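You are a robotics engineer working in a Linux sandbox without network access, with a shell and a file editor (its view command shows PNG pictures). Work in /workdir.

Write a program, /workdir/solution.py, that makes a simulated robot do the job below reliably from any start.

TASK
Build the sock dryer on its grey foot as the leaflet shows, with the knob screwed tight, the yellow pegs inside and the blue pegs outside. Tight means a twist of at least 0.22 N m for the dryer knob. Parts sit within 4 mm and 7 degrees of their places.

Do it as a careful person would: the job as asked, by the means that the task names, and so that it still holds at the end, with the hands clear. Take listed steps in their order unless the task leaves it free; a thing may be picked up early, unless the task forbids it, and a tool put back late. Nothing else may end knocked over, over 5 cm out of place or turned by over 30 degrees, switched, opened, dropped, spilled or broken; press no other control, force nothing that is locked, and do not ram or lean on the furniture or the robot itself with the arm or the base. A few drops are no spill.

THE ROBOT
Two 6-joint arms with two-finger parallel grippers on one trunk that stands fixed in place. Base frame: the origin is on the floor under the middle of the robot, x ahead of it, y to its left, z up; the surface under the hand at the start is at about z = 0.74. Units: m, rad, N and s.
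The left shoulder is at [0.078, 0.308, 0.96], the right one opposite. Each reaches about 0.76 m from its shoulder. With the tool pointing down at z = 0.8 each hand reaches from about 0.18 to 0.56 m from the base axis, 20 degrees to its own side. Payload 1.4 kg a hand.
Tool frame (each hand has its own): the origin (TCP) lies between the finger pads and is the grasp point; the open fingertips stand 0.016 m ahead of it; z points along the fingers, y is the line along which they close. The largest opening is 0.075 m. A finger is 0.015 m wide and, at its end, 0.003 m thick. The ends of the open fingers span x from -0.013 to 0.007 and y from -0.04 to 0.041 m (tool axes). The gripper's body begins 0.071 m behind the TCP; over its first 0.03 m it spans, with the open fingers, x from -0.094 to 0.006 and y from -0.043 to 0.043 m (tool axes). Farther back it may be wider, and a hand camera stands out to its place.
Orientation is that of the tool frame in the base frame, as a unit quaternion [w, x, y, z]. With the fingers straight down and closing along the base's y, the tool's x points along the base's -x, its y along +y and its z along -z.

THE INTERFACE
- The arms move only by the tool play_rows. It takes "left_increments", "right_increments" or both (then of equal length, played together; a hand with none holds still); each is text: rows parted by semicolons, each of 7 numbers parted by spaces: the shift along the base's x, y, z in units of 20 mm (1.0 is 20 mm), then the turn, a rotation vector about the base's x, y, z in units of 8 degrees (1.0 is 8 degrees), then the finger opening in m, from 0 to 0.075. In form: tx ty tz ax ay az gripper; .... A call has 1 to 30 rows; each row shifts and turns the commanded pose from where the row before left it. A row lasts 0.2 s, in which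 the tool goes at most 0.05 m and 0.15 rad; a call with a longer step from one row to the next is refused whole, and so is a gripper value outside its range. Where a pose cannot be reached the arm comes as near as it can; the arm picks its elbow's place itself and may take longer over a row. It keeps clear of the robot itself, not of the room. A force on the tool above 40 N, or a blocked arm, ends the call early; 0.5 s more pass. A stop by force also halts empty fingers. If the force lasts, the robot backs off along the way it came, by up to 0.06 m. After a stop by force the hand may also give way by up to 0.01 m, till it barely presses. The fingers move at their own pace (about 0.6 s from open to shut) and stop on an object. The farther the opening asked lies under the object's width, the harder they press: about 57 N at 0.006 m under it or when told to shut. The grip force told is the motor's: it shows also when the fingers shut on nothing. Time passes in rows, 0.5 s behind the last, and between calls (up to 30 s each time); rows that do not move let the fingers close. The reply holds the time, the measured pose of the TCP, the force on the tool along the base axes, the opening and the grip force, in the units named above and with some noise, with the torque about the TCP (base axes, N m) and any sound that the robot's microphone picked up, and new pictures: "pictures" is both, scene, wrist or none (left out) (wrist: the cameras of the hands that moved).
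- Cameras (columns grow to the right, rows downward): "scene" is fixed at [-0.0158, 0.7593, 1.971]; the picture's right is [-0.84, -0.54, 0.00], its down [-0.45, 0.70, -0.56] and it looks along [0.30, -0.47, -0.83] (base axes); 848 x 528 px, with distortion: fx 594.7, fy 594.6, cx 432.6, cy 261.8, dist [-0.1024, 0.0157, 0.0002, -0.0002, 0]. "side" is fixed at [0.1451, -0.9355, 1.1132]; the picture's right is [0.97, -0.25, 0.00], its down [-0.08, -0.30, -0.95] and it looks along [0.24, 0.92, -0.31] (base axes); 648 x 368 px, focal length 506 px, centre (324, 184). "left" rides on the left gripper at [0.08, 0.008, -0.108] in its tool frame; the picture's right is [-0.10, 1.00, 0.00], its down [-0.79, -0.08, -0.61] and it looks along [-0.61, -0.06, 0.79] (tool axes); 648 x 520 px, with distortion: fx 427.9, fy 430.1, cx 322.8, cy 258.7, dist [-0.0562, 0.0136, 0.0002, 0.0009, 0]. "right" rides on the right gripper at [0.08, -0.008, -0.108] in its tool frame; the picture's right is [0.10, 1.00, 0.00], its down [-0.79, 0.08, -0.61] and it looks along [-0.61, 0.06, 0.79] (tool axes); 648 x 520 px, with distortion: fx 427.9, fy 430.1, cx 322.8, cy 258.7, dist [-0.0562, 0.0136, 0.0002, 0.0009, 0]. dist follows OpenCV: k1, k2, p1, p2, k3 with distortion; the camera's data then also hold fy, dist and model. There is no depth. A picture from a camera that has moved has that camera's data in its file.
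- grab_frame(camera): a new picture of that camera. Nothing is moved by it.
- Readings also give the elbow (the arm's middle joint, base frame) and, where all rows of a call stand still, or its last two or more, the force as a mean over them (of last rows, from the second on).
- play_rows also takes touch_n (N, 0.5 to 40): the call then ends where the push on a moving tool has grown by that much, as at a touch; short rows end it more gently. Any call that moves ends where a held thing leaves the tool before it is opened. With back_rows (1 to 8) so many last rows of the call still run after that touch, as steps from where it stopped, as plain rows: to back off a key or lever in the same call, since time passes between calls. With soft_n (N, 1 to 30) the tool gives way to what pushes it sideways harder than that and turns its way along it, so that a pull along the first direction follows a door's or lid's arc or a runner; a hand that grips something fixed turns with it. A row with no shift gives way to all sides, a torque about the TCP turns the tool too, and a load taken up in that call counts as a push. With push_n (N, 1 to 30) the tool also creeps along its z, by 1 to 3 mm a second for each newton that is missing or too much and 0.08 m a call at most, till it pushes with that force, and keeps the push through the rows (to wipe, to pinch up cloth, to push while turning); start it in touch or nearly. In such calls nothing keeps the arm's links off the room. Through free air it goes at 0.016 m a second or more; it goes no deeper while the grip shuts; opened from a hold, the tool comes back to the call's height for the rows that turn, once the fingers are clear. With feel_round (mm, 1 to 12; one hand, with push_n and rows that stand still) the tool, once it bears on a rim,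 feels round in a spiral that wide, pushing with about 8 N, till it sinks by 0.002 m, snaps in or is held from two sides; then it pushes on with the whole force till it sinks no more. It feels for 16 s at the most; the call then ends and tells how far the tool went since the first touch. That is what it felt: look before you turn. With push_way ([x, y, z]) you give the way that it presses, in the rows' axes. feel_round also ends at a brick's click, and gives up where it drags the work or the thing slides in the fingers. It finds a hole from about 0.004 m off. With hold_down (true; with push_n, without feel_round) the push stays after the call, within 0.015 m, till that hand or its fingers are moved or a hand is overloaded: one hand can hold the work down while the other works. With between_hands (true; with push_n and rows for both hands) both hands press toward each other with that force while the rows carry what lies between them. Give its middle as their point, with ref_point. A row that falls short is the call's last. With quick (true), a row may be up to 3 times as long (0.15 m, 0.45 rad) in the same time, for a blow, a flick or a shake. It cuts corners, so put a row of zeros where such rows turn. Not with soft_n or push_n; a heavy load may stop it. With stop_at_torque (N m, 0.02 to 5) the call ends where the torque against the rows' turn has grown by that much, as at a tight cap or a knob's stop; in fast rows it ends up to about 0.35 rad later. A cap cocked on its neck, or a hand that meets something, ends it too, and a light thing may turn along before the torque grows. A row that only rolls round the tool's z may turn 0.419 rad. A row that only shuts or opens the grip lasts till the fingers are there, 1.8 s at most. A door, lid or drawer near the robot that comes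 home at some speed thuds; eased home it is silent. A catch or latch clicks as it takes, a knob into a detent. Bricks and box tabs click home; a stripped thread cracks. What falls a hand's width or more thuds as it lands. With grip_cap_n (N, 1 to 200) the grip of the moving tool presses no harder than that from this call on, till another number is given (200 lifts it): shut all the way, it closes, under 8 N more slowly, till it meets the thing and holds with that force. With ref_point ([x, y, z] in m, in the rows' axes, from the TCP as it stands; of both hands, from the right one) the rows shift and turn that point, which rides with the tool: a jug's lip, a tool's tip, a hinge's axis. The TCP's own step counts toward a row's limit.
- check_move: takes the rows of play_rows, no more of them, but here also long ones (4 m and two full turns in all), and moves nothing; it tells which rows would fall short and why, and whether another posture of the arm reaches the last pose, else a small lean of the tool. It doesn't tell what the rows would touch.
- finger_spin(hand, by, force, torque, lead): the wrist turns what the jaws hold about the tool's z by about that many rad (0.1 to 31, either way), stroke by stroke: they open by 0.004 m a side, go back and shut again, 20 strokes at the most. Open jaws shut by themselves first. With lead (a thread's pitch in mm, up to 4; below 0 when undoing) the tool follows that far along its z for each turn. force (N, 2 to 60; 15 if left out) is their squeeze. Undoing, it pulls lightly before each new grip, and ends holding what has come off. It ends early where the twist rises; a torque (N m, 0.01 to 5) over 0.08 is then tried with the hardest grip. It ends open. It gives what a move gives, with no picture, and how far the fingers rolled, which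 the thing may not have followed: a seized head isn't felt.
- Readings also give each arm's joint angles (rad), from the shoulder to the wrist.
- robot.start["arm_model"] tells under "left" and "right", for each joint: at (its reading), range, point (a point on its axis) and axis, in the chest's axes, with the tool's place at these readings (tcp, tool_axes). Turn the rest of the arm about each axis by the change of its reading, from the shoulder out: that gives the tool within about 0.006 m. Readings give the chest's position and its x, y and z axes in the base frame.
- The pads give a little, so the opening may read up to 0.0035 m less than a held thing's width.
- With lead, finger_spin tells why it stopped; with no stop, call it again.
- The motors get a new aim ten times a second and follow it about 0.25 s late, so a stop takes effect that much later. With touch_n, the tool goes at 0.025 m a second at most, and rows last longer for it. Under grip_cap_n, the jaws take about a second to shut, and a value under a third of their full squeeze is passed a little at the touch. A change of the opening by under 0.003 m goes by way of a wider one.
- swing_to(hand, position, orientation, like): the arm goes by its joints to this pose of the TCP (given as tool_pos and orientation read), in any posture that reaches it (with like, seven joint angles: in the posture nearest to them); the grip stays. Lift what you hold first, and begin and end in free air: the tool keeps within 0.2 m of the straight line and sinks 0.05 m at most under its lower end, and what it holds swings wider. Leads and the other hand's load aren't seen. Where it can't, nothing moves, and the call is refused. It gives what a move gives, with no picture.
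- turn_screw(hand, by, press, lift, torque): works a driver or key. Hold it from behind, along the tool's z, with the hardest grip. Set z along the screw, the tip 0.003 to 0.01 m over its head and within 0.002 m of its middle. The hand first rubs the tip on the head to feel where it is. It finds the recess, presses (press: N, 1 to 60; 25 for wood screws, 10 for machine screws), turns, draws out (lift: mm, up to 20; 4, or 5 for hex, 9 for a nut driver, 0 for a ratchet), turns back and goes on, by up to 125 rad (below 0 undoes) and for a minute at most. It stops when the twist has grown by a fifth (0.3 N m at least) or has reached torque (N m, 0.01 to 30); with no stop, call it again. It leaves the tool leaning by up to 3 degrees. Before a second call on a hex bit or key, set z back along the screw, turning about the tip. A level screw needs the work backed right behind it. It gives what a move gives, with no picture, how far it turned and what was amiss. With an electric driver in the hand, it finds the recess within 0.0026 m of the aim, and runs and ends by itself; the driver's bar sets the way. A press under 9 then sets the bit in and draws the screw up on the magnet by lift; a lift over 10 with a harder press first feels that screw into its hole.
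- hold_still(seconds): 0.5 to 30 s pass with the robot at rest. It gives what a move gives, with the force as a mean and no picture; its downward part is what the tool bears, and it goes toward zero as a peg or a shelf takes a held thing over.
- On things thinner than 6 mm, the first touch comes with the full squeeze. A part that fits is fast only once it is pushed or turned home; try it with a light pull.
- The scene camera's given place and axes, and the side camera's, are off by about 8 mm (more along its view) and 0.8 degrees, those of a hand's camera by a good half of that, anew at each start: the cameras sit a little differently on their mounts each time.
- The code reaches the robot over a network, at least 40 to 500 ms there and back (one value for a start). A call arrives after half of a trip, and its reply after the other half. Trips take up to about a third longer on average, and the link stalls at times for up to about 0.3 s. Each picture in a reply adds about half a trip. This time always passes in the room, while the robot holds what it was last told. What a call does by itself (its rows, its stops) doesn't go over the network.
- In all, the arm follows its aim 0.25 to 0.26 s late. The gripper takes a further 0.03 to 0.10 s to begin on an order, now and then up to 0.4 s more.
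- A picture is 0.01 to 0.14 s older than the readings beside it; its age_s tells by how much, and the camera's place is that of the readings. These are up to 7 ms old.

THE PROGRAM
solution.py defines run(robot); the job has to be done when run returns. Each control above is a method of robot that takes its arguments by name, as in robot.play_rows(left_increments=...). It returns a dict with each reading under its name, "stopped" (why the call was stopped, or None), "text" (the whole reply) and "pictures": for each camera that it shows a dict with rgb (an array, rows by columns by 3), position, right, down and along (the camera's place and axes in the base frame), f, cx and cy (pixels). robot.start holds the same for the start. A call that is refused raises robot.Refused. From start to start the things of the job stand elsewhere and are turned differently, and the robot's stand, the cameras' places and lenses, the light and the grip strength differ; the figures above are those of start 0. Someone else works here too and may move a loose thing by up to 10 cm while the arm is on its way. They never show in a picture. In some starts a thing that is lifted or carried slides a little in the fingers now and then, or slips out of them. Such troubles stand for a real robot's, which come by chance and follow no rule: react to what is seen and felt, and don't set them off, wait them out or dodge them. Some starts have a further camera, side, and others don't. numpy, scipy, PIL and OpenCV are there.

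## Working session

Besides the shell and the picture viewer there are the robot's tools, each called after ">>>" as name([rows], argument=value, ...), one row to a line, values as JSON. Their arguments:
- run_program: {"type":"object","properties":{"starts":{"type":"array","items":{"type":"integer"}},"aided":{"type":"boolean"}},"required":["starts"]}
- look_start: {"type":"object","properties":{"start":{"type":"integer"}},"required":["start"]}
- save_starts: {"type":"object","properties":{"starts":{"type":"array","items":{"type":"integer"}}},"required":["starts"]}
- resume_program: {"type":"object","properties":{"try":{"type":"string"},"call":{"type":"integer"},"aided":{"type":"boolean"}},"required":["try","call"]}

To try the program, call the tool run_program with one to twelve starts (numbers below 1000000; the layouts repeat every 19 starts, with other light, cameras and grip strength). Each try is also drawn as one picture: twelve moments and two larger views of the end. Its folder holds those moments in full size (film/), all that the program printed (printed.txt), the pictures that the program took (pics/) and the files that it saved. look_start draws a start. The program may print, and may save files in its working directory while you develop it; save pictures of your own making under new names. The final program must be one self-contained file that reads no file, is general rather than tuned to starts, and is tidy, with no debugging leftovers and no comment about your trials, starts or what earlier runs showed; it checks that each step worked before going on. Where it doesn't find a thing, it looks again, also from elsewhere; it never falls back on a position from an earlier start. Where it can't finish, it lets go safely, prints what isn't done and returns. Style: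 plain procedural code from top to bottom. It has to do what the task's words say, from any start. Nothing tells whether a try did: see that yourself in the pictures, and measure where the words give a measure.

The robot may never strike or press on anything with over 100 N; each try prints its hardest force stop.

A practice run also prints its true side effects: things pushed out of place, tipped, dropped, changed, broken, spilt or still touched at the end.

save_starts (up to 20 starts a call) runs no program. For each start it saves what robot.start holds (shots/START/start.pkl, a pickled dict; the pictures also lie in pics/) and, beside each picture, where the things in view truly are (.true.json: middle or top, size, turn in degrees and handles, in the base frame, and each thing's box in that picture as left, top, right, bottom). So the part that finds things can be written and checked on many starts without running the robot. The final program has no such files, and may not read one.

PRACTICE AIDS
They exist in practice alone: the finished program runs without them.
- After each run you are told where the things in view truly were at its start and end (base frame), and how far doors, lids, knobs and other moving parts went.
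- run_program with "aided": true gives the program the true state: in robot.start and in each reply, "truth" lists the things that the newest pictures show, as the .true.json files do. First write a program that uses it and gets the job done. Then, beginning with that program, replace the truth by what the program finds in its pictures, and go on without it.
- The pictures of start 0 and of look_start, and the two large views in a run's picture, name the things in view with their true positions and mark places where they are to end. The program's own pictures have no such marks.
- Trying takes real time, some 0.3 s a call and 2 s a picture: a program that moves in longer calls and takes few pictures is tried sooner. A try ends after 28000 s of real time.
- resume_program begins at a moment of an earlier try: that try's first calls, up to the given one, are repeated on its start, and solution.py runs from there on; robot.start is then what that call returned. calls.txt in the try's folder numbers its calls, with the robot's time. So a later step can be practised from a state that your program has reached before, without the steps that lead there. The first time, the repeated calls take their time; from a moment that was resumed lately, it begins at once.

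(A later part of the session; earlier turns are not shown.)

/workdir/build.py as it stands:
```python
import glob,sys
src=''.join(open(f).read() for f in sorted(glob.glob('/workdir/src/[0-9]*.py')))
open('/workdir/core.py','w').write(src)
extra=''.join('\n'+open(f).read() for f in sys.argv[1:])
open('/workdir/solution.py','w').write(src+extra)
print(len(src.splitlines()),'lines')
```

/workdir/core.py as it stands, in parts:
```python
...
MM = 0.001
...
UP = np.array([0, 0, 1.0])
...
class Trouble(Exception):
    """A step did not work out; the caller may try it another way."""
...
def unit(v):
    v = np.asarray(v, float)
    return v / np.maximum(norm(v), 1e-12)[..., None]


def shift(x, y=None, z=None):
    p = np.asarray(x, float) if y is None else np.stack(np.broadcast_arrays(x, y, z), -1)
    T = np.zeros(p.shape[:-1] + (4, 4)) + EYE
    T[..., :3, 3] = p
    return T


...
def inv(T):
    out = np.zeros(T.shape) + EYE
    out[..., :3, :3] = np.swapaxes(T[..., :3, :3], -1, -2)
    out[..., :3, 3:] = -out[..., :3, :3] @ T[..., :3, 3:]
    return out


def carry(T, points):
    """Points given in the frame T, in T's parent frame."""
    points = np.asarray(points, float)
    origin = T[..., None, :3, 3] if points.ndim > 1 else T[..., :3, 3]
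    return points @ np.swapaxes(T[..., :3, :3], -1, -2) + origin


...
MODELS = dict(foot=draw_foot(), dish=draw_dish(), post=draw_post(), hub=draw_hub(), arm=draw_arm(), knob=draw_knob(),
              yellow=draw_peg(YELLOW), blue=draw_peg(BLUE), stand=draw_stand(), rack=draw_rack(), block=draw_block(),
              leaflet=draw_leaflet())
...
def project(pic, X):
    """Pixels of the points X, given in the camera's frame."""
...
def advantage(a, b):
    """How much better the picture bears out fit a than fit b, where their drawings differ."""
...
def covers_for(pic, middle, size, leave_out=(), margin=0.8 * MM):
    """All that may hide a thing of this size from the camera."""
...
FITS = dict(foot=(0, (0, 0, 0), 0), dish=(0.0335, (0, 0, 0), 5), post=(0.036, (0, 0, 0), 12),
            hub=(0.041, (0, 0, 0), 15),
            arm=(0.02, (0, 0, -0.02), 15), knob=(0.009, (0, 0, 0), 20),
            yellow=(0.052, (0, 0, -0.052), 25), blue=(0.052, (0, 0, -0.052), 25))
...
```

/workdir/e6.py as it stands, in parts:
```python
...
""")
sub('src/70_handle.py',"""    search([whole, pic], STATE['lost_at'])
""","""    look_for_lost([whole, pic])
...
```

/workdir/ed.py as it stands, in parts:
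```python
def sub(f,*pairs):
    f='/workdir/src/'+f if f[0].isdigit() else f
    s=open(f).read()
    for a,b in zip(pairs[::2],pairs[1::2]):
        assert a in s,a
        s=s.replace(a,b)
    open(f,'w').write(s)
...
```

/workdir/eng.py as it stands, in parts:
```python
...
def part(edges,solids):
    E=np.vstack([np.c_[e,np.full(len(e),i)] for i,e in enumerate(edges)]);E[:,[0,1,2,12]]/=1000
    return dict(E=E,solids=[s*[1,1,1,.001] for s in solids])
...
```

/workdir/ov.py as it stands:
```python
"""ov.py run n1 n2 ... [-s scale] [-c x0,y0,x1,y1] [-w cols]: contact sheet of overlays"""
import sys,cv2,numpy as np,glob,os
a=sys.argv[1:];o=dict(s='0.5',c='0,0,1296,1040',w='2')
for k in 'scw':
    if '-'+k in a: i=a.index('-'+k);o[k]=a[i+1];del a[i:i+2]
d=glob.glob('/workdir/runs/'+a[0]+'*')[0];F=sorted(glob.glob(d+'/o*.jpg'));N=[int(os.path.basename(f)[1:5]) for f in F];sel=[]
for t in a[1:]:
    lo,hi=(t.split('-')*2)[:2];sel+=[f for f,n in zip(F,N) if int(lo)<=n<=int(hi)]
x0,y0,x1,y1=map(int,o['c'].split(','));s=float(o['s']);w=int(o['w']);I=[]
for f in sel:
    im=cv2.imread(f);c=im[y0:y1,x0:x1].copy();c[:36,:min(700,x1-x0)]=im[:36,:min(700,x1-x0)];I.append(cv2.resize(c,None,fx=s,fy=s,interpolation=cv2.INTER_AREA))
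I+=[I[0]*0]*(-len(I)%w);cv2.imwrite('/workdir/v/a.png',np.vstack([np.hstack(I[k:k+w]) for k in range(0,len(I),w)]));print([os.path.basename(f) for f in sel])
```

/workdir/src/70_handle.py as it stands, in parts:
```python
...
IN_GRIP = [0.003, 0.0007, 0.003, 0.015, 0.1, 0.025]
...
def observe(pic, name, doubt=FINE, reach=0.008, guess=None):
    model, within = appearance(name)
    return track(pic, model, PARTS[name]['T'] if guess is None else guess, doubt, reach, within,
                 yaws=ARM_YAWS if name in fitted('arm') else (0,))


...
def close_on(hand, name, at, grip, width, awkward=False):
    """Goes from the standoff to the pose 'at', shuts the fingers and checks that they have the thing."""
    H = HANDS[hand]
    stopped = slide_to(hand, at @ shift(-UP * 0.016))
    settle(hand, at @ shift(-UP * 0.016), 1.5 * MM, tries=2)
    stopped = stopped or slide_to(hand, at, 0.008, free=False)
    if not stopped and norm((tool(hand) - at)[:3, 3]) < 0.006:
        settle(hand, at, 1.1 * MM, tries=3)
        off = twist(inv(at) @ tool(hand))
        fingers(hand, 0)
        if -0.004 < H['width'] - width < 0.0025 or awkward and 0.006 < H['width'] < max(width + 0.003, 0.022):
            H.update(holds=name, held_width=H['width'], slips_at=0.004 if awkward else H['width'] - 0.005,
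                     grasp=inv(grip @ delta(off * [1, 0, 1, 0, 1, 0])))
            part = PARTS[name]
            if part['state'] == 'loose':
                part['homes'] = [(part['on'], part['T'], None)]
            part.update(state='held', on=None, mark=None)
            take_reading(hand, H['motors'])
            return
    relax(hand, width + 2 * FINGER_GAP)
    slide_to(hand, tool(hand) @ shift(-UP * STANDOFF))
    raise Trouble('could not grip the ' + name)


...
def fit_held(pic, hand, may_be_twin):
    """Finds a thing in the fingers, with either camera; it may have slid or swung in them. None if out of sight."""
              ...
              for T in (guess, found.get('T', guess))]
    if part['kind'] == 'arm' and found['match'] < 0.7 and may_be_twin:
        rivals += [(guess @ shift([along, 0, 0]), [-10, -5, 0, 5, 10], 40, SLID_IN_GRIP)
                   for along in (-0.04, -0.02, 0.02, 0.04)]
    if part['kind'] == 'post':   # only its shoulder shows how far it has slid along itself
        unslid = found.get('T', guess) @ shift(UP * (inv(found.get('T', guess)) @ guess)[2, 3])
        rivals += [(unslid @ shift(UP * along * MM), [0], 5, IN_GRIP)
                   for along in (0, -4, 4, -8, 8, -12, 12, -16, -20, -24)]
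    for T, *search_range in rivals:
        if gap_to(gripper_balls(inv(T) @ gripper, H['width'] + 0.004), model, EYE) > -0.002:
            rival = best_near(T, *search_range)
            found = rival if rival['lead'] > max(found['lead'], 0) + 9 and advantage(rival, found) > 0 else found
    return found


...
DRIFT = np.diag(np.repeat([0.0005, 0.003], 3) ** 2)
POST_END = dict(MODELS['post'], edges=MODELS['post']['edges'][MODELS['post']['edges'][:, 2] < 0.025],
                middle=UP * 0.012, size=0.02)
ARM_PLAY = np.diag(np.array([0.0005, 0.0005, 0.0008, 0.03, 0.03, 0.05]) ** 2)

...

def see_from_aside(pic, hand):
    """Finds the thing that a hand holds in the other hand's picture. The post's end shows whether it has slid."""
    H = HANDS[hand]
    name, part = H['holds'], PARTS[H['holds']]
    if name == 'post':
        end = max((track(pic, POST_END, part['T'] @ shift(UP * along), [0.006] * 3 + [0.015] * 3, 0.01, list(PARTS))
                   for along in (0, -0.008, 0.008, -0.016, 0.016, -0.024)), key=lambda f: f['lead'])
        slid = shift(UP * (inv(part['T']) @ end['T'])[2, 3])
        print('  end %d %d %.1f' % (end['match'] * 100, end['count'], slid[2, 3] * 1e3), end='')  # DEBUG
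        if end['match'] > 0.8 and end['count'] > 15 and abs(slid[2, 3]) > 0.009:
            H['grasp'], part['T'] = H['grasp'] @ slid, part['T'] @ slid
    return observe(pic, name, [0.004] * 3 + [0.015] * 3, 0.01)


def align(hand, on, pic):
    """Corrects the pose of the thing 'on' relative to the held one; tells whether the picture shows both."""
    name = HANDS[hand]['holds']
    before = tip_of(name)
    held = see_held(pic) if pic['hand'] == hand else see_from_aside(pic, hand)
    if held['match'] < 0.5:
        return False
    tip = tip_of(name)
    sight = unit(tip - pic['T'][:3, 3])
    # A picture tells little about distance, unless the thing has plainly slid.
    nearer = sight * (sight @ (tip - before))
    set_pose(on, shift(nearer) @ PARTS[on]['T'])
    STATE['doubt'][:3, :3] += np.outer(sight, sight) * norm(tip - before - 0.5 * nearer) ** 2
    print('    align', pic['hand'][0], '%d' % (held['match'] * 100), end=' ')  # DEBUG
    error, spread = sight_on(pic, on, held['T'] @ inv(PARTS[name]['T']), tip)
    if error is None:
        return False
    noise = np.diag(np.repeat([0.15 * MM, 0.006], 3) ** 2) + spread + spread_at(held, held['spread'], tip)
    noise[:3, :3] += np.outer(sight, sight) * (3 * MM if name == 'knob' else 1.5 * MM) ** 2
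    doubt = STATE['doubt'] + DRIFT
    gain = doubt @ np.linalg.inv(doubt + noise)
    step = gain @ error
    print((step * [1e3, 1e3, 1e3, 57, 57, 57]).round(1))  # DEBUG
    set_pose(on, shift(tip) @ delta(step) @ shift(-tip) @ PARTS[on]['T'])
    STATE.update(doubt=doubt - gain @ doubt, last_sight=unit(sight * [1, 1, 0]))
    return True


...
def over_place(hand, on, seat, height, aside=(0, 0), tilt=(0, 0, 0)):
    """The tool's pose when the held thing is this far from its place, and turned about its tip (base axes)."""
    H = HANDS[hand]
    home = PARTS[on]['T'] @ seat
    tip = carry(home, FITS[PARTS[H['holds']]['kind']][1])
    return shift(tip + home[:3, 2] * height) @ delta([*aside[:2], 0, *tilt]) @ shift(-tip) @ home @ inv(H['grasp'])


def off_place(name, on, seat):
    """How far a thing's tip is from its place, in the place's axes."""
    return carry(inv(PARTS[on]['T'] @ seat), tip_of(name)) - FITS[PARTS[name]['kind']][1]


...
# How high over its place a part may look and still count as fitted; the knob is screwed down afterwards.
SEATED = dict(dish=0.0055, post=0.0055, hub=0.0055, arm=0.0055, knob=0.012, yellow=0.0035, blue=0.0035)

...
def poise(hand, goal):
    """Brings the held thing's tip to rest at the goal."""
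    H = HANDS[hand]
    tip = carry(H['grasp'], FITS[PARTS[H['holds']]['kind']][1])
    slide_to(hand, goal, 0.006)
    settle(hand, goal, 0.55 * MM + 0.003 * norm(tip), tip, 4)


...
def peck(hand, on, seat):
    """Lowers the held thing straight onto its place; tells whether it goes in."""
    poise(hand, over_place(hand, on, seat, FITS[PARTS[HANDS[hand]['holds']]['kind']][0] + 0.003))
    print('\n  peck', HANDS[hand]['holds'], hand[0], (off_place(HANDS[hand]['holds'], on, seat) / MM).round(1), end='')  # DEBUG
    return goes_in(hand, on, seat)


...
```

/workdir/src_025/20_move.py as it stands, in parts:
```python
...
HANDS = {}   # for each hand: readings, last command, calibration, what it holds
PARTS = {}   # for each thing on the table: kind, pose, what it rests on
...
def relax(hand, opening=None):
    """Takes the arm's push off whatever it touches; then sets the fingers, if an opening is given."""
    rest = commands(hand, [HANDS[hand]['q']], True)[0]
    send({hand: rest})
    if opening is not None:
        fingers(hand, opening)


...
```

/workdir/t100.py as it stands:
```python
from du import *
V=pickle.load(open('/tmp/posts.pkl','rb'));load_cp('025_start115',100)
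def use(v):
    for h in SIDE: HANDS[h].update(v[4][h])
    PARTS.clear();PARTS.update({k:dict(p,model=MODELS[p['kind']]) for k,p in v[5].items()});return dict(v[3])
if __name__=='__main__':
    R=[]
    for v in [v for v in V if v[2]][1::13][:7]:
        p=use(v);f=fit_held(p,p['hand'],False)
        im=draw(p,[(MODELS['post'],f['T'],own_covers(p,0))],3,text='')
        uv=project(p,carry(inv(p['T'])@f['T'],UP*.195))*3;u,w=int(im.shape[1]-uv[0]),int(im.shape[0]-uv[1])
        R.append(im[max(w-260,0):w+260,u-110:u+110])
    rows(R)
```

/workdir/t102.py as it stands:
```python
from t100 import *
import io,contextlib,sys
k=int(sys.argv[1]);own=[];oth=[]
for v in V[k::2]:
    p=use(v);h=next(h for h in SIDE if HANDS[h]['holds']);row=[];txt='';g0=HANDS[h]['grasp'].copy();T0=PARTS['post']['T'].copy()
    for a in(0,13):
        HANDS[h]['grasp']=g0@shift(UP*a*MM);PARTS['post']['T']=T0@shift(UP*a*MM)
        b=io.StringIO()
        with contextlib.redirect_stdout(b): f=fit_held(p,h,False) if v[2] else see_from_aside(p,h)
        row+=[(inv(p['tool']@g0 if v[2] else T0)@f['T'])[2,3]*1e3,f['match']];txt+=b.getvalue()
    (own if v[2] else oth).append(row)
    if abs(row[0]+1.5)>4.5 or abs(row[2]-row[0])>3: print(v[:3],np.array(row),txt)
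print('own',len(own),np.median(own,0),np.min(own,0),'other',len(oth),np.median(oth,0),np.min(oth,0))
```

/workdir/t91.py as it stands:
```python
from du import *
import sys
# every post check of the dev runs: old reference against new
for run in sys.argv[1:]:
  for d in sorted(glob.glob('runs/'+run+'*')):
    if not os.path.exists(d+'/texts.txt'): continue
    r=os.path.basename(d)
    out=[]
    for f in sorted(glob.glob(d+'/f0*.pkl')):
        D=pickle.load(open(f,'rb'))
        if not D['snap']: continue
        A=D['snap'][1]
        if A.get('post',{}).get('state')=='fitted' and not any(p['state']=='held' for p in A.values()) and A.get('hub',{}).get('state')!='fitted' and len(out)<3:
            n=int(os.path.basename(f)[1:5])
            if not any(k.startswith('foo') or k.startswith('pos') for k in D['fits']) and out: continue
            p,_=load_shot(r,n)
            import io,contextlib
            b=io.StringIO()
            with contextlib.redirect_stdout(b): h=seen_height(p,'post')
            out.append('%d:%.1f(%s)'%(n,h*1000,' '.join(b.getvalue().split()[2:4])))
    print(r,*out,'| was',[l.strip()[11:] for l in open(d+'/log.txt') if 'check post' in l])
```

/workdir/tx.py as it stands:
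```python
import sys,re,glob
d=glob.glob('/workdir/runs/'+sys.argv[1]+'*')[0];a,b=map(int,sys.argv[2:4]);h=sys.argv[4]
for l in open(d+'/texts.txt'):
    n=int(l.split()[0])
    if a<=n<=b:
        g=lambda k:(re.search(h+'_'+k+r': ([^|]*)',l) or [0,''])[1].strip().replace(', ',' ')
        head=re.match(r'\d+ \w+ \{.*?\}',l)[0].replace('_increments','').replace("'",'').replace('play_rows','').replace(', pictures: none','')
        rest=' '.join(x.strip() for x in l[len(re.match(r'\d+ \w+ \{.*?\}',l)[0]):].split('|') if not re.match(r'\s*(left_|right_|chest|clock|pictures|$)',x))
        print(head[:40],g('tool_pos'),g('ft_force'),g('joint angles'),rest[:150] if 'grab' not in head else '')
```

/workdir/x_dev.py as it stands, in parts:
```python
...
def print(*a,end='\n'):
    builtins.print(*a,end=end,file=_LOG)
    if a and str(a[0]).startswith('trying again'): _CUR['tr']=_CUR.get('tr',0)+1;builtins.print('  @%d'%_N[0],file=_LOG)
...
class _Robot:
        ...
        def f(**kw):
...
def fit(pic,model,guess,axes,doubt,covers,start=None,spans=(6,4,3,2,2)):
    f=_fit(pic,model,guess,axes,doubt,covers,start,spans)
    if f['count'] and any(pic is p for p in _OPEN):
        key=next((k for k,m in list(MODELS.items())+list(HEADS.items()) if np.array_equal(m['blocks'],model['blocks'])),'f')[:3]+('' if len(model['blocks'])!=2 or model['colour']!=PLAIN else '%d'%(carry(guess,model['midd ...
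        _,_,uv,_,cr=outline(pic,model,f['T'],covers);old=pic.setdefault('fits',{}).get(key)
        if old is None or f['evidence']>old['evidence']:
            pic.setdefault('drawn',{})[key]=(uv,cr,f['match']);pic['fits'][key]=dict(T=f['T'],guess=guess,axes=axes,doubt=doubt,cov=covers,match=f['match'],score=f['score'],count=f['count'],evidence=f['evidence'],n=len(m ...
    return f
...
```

```bash
cd /workdir && python - <<'E'
from ed import sub
s=open('src/70_handle.py').read()
a=s.index("def see_from_aside(");b=s.index("def align(")
s=s[:a]+s[b:]
open('src/70_handle.py','w').write(s)
sub('src/70_handle.py',"see_from_aside(pic, hand)\n    if held","observe(pic, name, [0.004] * 3 + [0.015] * 3, 0.01)\n    if held",
"""POST_END = dict(MODELS['post'], edges=MODELS['post']['edges'][MODELS['post']['edges'][:, 2] < 0.025],
                middle=UP * 0.012, size=0.02)
""","")
E
python build.py x_dev.py; cat > t103.py <<'E'
from t100 import *
import sys
k=int(sys.argv[1]);out=[]
m=MODELS['post'];cross=np.abs(m['edges'][:,5])<.5
for v in [v for v in V if v[2]][k::2]:
    p=use(v);h=p['hand'];f=fit_held(p,h,False);pad=p['tool']@shift(UP*.008);cov=covers_for(p,carry(f['T'],m['middle']),m['size'],['post'],0)
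    row=[]
    for a in range(-20,21,4):
        T=f['T']@shift(UP*a*MM);g=fit(p,m,T,pad,IN_GRIP,cov)
        along=unit(project(p,carry(inv(p['T'])@T,UP*.18))-project(p,carry(inv(p['T'])@T,UP*.17)))
        c=g['marks'][np.abs(g['marks'][:,2:4]@along)>.7,4].sum() if g['count'] else 0
        row.append(((inv(f['T'])@g['T'])[2,3]*1e3,g['lead']-f['lead'],advantage(f,g),c))
    out.append((v[:2],np.array(row)))
pickle.dump(out,open('/tmp/o%d.pkl'%k,'wb'))
E
(python t103.py 0 & python t103.py 1; wait); python - <<'E'
import pickle,numpy as np
O=sum([pickle.load(open('/tmp/o%d.pkl'%k,'rb')) for k in(0,1)],[]);P=[0,3,10,50,100]
np.set_printoptions(precision=1,suppress=True)
far=lambda r:r[np.abs(r[:,0])>3.5]
print('lead of truth over best false',np.percentile([-far(r)[:,1].max() for _,r in O],P))
print('advantage over best false',np.percentile([far(r)[:,2].min() for _,r in O],P))
t=np.array([r[np.abs(r[:,0])<1.5][:,3].max() for _,r in O]);f=np.array([far(r)[:,3].max() for _,r in O])
print('cross truth',np.percentile(t,P),'false',np.percentile(f,[0,50,90,97,100]),'diff',np.percentile(t-f,P))
for (n,r),a,b in zip(O,t,f):
    if a-b<2: print(n,r[:,0].round(),r[:,3])
E
```

```text
2949 lines
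lead of truth over best false [-0.5  4.4  8.3 14.1 33. ]
advantage over best false [ 2.4  4.3  6.7 12.6 22.3]
cross truth [-1.7  0.9  2.   5.4 14.2] false [-4.6 -0.5  2.7  4.6  8.4] diff [-1.2 -0.4  2.3  5.5 12.5]
('022_start70', 106) [-19. -15. -11.  -7.  -4.   0.   5.   8.  13.  16.  21.] [-8.2 -9.3 -9.2 -7.3 -6.2  2.6 -5.8 -5.5 -5.3 -5.2  1.2]
('022_start72', 155) [-19. -14. -11.  -7.  -2.  -1.   3.   9.  12.  16.  20.] [-9.3 -8.3 -8.3 -7.   0.2  1.5 -5.3 -2.3 -2.8 -5.9  2.7]
('022_start74', 90) [-19. -15. -12.  -7.  -2.   0.   5.   8.  12.  16.  20.] [-9.3 -9.3 -8.2 -6.5 -1.1  7.7  2.3  2.1  2.5 -0.3  8.3]
('022_start74', 120) [-19. -15. -12.  -7.  -3.   0.   4.   8.  12.  16.  20.] [-9.3 -8.2 -8.2 -7.2  4.7  7.7  3.5  2.4  2.5  3.   8.4]
('025_start108', 116) [-19. -16. -12.  -7.  -4.   0.   4.   8.  12.  16.  19.] [-6.9 -9.3 -7.3 -5.9 -5.7 -0.1 -5.3 -4.8 -6.1 -6.2 -0.7]
('025_start115', 111) [-18. -15. -12.  -8.  -3.   0.   5.   8.  12.  16.  21.] [-8.9 -8.8 -9.  -7.3 -4.4  3.7 -5.3 -5.7 -5.3 -5.6  2.9]
('022_start73', 147) [-18. -16. -11.  -7.  -3.   0.   4.   8.  13.  16.  21.] [-4.6 -6.6 -8.8 -6.3 -3.1 -1.7 -5.1 -3.9 -5.1 -6.2 -1.6]
('022_start74', 101) [-18. -15. -12.  -7.  -3.  -0.   4.   9.  12.  16.  19.] [-7.8 -9.3 -8.3 -7.2  3.6  7.5  1.6  1.3  2.7  2.8  8.4]
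('022_start76', 114) [-20. -15. -11.  -8.  -4.   0.   4.   8.  13.  16.  19.] [-5.1 -9.1 -9.3 -8.3 -1.7  1.  -6.5 -4.9 -4.5 -4.7 -0.8]
('022_start79', 80) [-19. -16. -11.  -7.  -5.  -0.   5.   8.  12.  18.  20.] [-9.1 -8.7 -6.9 -7.3 -7.3  1.2 -6.3 -4.7 -3.6 -4.1  1. ]
('024_start97', 113) [-20. -16. -12.  -6.  -2.  -0.   3.   8.  12.  16.  22.] [-6.  -8.9 -9.3 -7.  -0.4  2.2 -3.1 -4.5 -4.8 -6.2  1.1]
```

```bash
cd /workdir && python - <<'E'
from ed import sub
sub('src/70_handle.py',"""            found = rival if rival['lead'] > max(found['lead'], 0) + 9 and advantage(rival, found) > 0 else found
""","""            if rival['lead'] > max(found['lead'], 0) + margin and advantage(rival, found) > 0:
                found = rival
""","""    for T, *search_range in rivals:
""","""    margin = 2 if part['kind'] == 'post' else 9
    for T, *search_range in rivals:
""")
E
python build.py x_dev.py; sed -i 's/^for v in V\[k::2\]:/for v in [v for v in V if v[2]][k::2]:/; s/for a in(0,13)/for a in(0,13,-10)/; s/abs(row\[2\]-row\[0\])>3/abs(row[2]-row[0])>3 or abs(row[4]-row[0])>3/; s/,.other.,len(oth).*/)/' t102.py; (python t102.py 0 > /tmp/a.txt &  python t102.py 1 > /tmp/b.txt; wait); cat /tmp/a.txt /tmp/b.txt; python t91.py 025 | cut -c1-70
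```

```text
2951 lines
('022_start72', 149, True) [-13.12   0.87 -14.09   0.85 -11.39   0.89] 
('022_start74', 90, True) [-0.91  0.82 -3.43  0.8  -5.88  0.78] 
('022_start74', 120, True) [-0.52  0.85  9.59  0.84 -0.85  0.8 ] 
('025_start107', 108, True) [-0.46  0.92  5.72  0.88 -0.45  0.92] 
('025_start115', 104, True) [-12.32   0.87 -12.72   0.86 -12.47   0.86] 
('025_start115', 111, True) [-13.91   0.84  15.42   0.85 -13.66   0.84] 
own 57 [-0.91  0.88 -0.7   0.88 -1.21  0.89] [-13.91   0.68 -14.09   0.69 -13.66   0.69]
('025_start107', 106, True) [ 0.42  0.92 -0.66  0.88 -2.79  0.88] 
('025_start112', 129, True) [-1.4   0.95  5.92  0.87 -1.64  0.96] 
('025_start115', 106, True) [-13.08   0.88  16.42   0.85 -14.11   0.82] 
own 56 [-1.07  0.88 -0.92  0.88 -1.22  0.87] [-13.08   0.68  -4.07   0.68 -14.11   0.68]
025_start106 179:inf(unseen) 182:2.9(82 78) | was ['unseen', '82 80 [-
025_start107 124:3.3(81 79) | was ['81 88 [-0.3 -0.2  4.2]']
025_start108 136:inf(unseen) 139:2.4(81 86) | was ['unseen', '81 85 [0
025_start109 123:2.2(82 91) | was ['82 90 [-0.   0.2  4.3]']
025_start110 161:inf(unseen) 164:1.5(93 93) | was ['unseen', '93 93 [-
025_start111 143:1.7(87 91) | was ['87 88 [-0.1  0.3  3.6]']
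025_start112 141:2.6(83 86) | was ['83 85 [-0.1 -0.3  5. ]']
025_start113 175:inf(unseen) 178:1.6(88 85) | was ['unseen', '88 83 [-
025_start114 118:inf(unseen) 121:1.6(87 95) | was ['unseen', '87 96 [ 
025_start115 172:inf(unseen) 175:inf(92 18) 177:inf(unseen) | was ['un
025_start116 131:inf(unseen) 134:1.6(87 79) | was ['unseen', '87 80 [-
025_start117 87:2.3(88 92) | was ['88 92 [0.1 0.1 4.1]']
```

```bash
cd /workdir && python - <<'E'
from ed import sub
sub('src/70_handle.py','''    poise(hand, over_place(hand, on, seat, FITS[PARTS[HANDS[hand]['holds']]['kind']][0] + 0.003))
    print('\\n  peck', HANDS[hand]['holds'], hand[0], (off_place(HANDS[hand]['holds'], on, seat) / MM).round(1), end='')  # DEBUG
''','''    H = HANDS[hand]
    name = H['holds']
    depth = FITS[PARTS[name]['kind']][0]
    poise(hand, over_place(hand, on, seat, depth + 0.003))
    print('\\n  peck', HANDS[hand]['holds'], hand[0], (off_place(HANDS[hand]['holds'], on, seat) / MM).round(1), end='')  # DEBUG
    early = off_place(name, on, seat)[2] - depth
    if early > 0.01:
        H['grasp'] = H['grasp'] @ shift(-UP * early)
        relax(hand)
        raise Trouble('the %s touches sooner than thought' % name)
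''',"post=0.0055, hub","post=0.007, hub")
E
grep -n "def relax" -A12 src/20_move.py; grep -n "def take_reading" -A12 src/20_move.py; grep -A32 "step arm 1" runs/025_start111/log.txt | cut -c1-120; python ov.py 025_start111 172 205 216 224 256 -s 0.4 -w 3; ls runs/025_start111/o0[12]*.jpg | sed 's/.*o0//; s/.jpg//' | tr '\n' ' '
```

```text
198:def relax(hand, opening=None):
199-    """Takes the arm's push off whatever it touches; then sets the fingers, if an opening is given."""
200-    rest = commands(hand, [HANDS[hand]['q']], True)[0]
201-    send({hand: rest})
202-    if opening is not None:
203-        fingers(hand, opening)
204-
205-
206-def fingers(hand, opening, **options):
207-    HANDS[hand]['opening'] = float(np.clip(opening, 0, OPEN))
208-    send({hand: [HANDS[hand]['sent']]}, **options)
49:def take_reading(hand, read):
50-    """The first joint has play: the arm follows its motor only once that is taken up."""
51-    H = HANDS[hand]
52-    H['motors'] = read
53-    H['q'] = np.r_[np.clip(H['turned_at'], read[0] - PLAY, read[0] + PLAY), read[1:]]
54-    H['turned_at'] = H['q'][0]
55-    if H['holds']:
56-        PARTS[H['holds']]['T'] = tool(hand) @ H['grasp']
57-
58-
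59-def take_reply(reply):
60-    STATE['reply'] = reply
61-    for hand, H in HANDS.items():
== step arm 1 call 172 pics 39 cpu 44
take arm0 right 0.5
trying again: could not grip the arm0
  @180
take arm1 right 0.7
  SLID arm1 [ 1.  0.  2.  0. -3.  0.] 89
    align r 89 94 n35 [-1.7 -1.8  1.5  0.1  0.1  0.3]
    align r 86 96 n44 [-0.5 -0.3  0.3  0.2  0.   0.3]

  peck arm1 r [ 0.5  0.1 23.3]    [-0.6 -0.1  7.6] [2. 2. 2.]
  push    [1.6 2.  0.5] [2. 3. 4.]    align r 91 94 n71 [ 0.1  0.6  0.3 -0.1  0.5 -0.2]
  home [0.7 0.3 0. ]
    check arm1 92 95 [0.2 0.1 0.4]
== step arm 2 call 205 pics 46 cpu 48
take arm0 right 0.9
trying again: could not grip the arm0
  @213
take arm0 right 1.0
trying again: could not grip the arm0
  @221
take arm0 right 1.4
trying again: could not grip the arm0
  @231
take arm0 right 1.5
    align r 83 73 n45 0 n0 [ 4.8 -1.6  0.9  0.  -0.   0.3]
trying again: the arm0 has shifted in the fingers
  @243
trying again: the arm0 is not where it was
  @253
take arm0 left 1.4
trying again: could not grip the arm0
  @265
take arm0 right 1.5
['o0172.jpg', 'o0205.jpg', 'o0224.jpg']
105 109 112 120 122 124 126 128 139 143 146 155 157 159 168 172 175 182 187 190 192 201 205 208 215 224 234 240 243 251 253 258 270 275 282 286 296 298 
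```

```bash
cd /workdir && ls && wc -l src/*.py && python build.py x_dev.py && python final.py check
```

```text
__pycache__
build.py
cal1.pkl
cal1.py
cal1.txt
cal2.py
cal3.pkl
cal3.py
cal4.pkl
cal4.py
col1.py
core.py
core_old.py
cover.py
d1.txt
d2.txt
dev.py
dry.py
dry.txt
du.py
e1.py
e2.py
e3.py
e4.py
e5.py
e6.py
ed.py
eng.py
final.py
fr1.py
fr2.py
geo.py
kin.py
lg.py
log.txt
models.py
ov.py
p.prof
pics
runs
sheet.py
shots
solution.py
src
src_018
src_019
src_021
src_022
src_023
src_023pre
src_024
src_025
src_prewrap
start0
t1.pkl
t1.py
t10.py
t100.py
t101.py
t102.py
t103.py
t11.py
t12.py
t13.py
t14.pkl
t14.py
t15.py
t16.py
t17.py
t18.py
t19.py
t2.py
t20.py
t21.py
t22.py
t23.py
t24.py
t3.py
t30.py
t31.py
t32.py
t33.py
t34.py
t35.py
t36.py
t37.py
t38.py
t39.py
t4.py
t40.py
t41.py
t42.py
t43.py
t44.py
t45.py
t46.py
t5.py
t50.py
t51.py
t52.py
t53.py
t54.py
t55.py
t56.py
t57.py
t58.py
t6.py
t60.py
t61.py
t62.py
t63.py
t64.py
t65.py
t66.py
t67.py
t7.py
t70.py
t71.py
t72.py
t73.py
t74.py
t75.py
t76.py
t8.pkl
t8.py
t80.py
t81.py
t82.py
t83.py
t84.py
t85.py
t86.py
t87.py
t9.py
t90.py
t91.py
t92.py
t93.py
t94.py
t95.py
t96.py
t97.py
t98.py
t99.py
texts.txt
tools_list.py
tx.py
util.py
v
wrap.py
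x_chk.py
x_dev.py
x_lab.py
x_play.py
x_survey.py
   156 src/10_geom.py
   228 src/15_models.py
   208 src/20_move.py
   259 src/30_vision.py
    86 src/35_calibrate.py
   207 src/40_room.py
   403 src/50_find.py
   265 src/60_plan.py
   803 src/70_handle.py
   344 src/80_job.py
  2959 total
2959 lines
2935 lines; {120: 0, 130: 0, 140: 0, 150: 0}
```

```bash
cd /workdir; python ov.py 025_start111 175 208 215 224 234 258; python tx.py 025_start111 175 180 right; grep -n "arm0\|trying\|could not" runs/025_start111/log.txt | head -60
```

```text
[ctx4] first full run of pipeline begins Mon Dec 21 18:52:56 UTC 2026
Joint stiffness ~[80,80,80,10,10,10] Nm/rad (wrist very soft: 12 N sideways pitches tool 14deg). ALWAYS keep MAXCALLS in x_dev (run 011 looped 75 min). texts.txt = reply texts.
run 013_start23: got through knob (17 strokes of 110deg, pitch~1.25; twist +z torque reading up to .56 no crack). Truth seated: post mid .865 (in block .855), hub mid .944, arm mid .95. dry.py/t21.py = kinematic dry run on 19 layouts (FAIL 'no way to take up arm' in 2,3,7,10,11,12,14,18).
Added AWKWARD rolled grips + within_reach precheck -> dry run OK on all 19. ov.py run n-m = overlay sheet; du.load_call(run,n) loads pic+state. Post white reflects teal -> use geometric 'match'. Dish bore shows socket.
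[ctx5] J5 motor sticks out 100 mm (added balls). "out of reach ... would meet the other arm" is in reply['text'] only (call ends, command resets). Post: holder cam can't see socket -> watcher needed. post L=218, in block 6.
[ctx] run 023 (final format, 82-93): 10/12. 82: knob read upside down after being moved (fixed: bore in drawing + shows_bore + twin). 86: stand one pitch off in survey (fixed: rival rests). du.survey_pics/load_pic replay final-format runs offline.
['o0175.jpg', 'o0208.jpg', 'o0215.jpg', 'o0224.jpg', 'o0234.jpg', 'o0258.jpg']
175 grab_frame {camera: right}    
176  {pictures: none, right: 5} [0.3423 -0.321 0.7928] [1.7 0.5 1.3] [0.0 0.232 0.0 2.379 0.361 1.936 1.215] right joints allow a turn about the tool's z of: [0.698, -3.491]
177  {pictures: none, right: 4} [0.3423 -0.3225 0.783] [-2.4 3.0 9.5] [-0.01 0.264 0.0 2.393 0.314 1.929 1.203] right joints allow a turn about the tool's z of: [0.698, -3.491]
178  {pictures: none, right: 1} [0.3424 -0.3208 0.7841] [-0.5 -0.7 2.8] [-0.003 0.26 0.0 2.389 0.319 1.929 1.204] right joints allow a turn about the tool's z of: [0.698, -3.491]
179  {pictures: none, right: 1} [0.3423 -0.3213 0.784] [-0.9 0.5 3.5] [-0.005 0.26 0.0 2.389 0.319 1.929 1.204] right joints allow a turn about the tool's z of: [0.698, -3.491]
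180  {pictures: none, right: 6} [0.3358 -0.3047 0.8241] [1.7 -1.5 -1.5] [0.051 0.126 0.0 2.342 0.527 1.929 1.26] right joints allow a turn about the tool's z of: [0.698, -3.491]
3:trying again: the arm2 is not where it was
38:take arm0 right 0.5
39:trying again: could not grip the arm0
51:take arm0 right 0.9
52:trying again: could not grip the arm0
54:take arm0 right 1.0
55:trying again: could not grip the arm0
57:take arm0 right 1.4
58:trying again: could not grip the arm0
60:take arm0 right 1.5
62:trying again: the arm0 has shifted in the fingers
64:trying again: the arm0 is not where it was
66:take arm0 left 1.4
67:trying again: could not grip the arm0
69:take arm0 right 1.5
70:trying again: no way to hand the arm0 over
72:take arm0 left 1.4
76:  peck arm0 l [-0.5 -0.2 22.6]    [-1.  -0.8 21. ] [ 1. -1.  6.]
81:  peck arm0 l [ 0.7  0.5 22.5]    [ 0.5  0.1 10.6] [ 1. -1.  1.]
84:    check arm0 92 98 [-0.3  0.7 -0.4]
```

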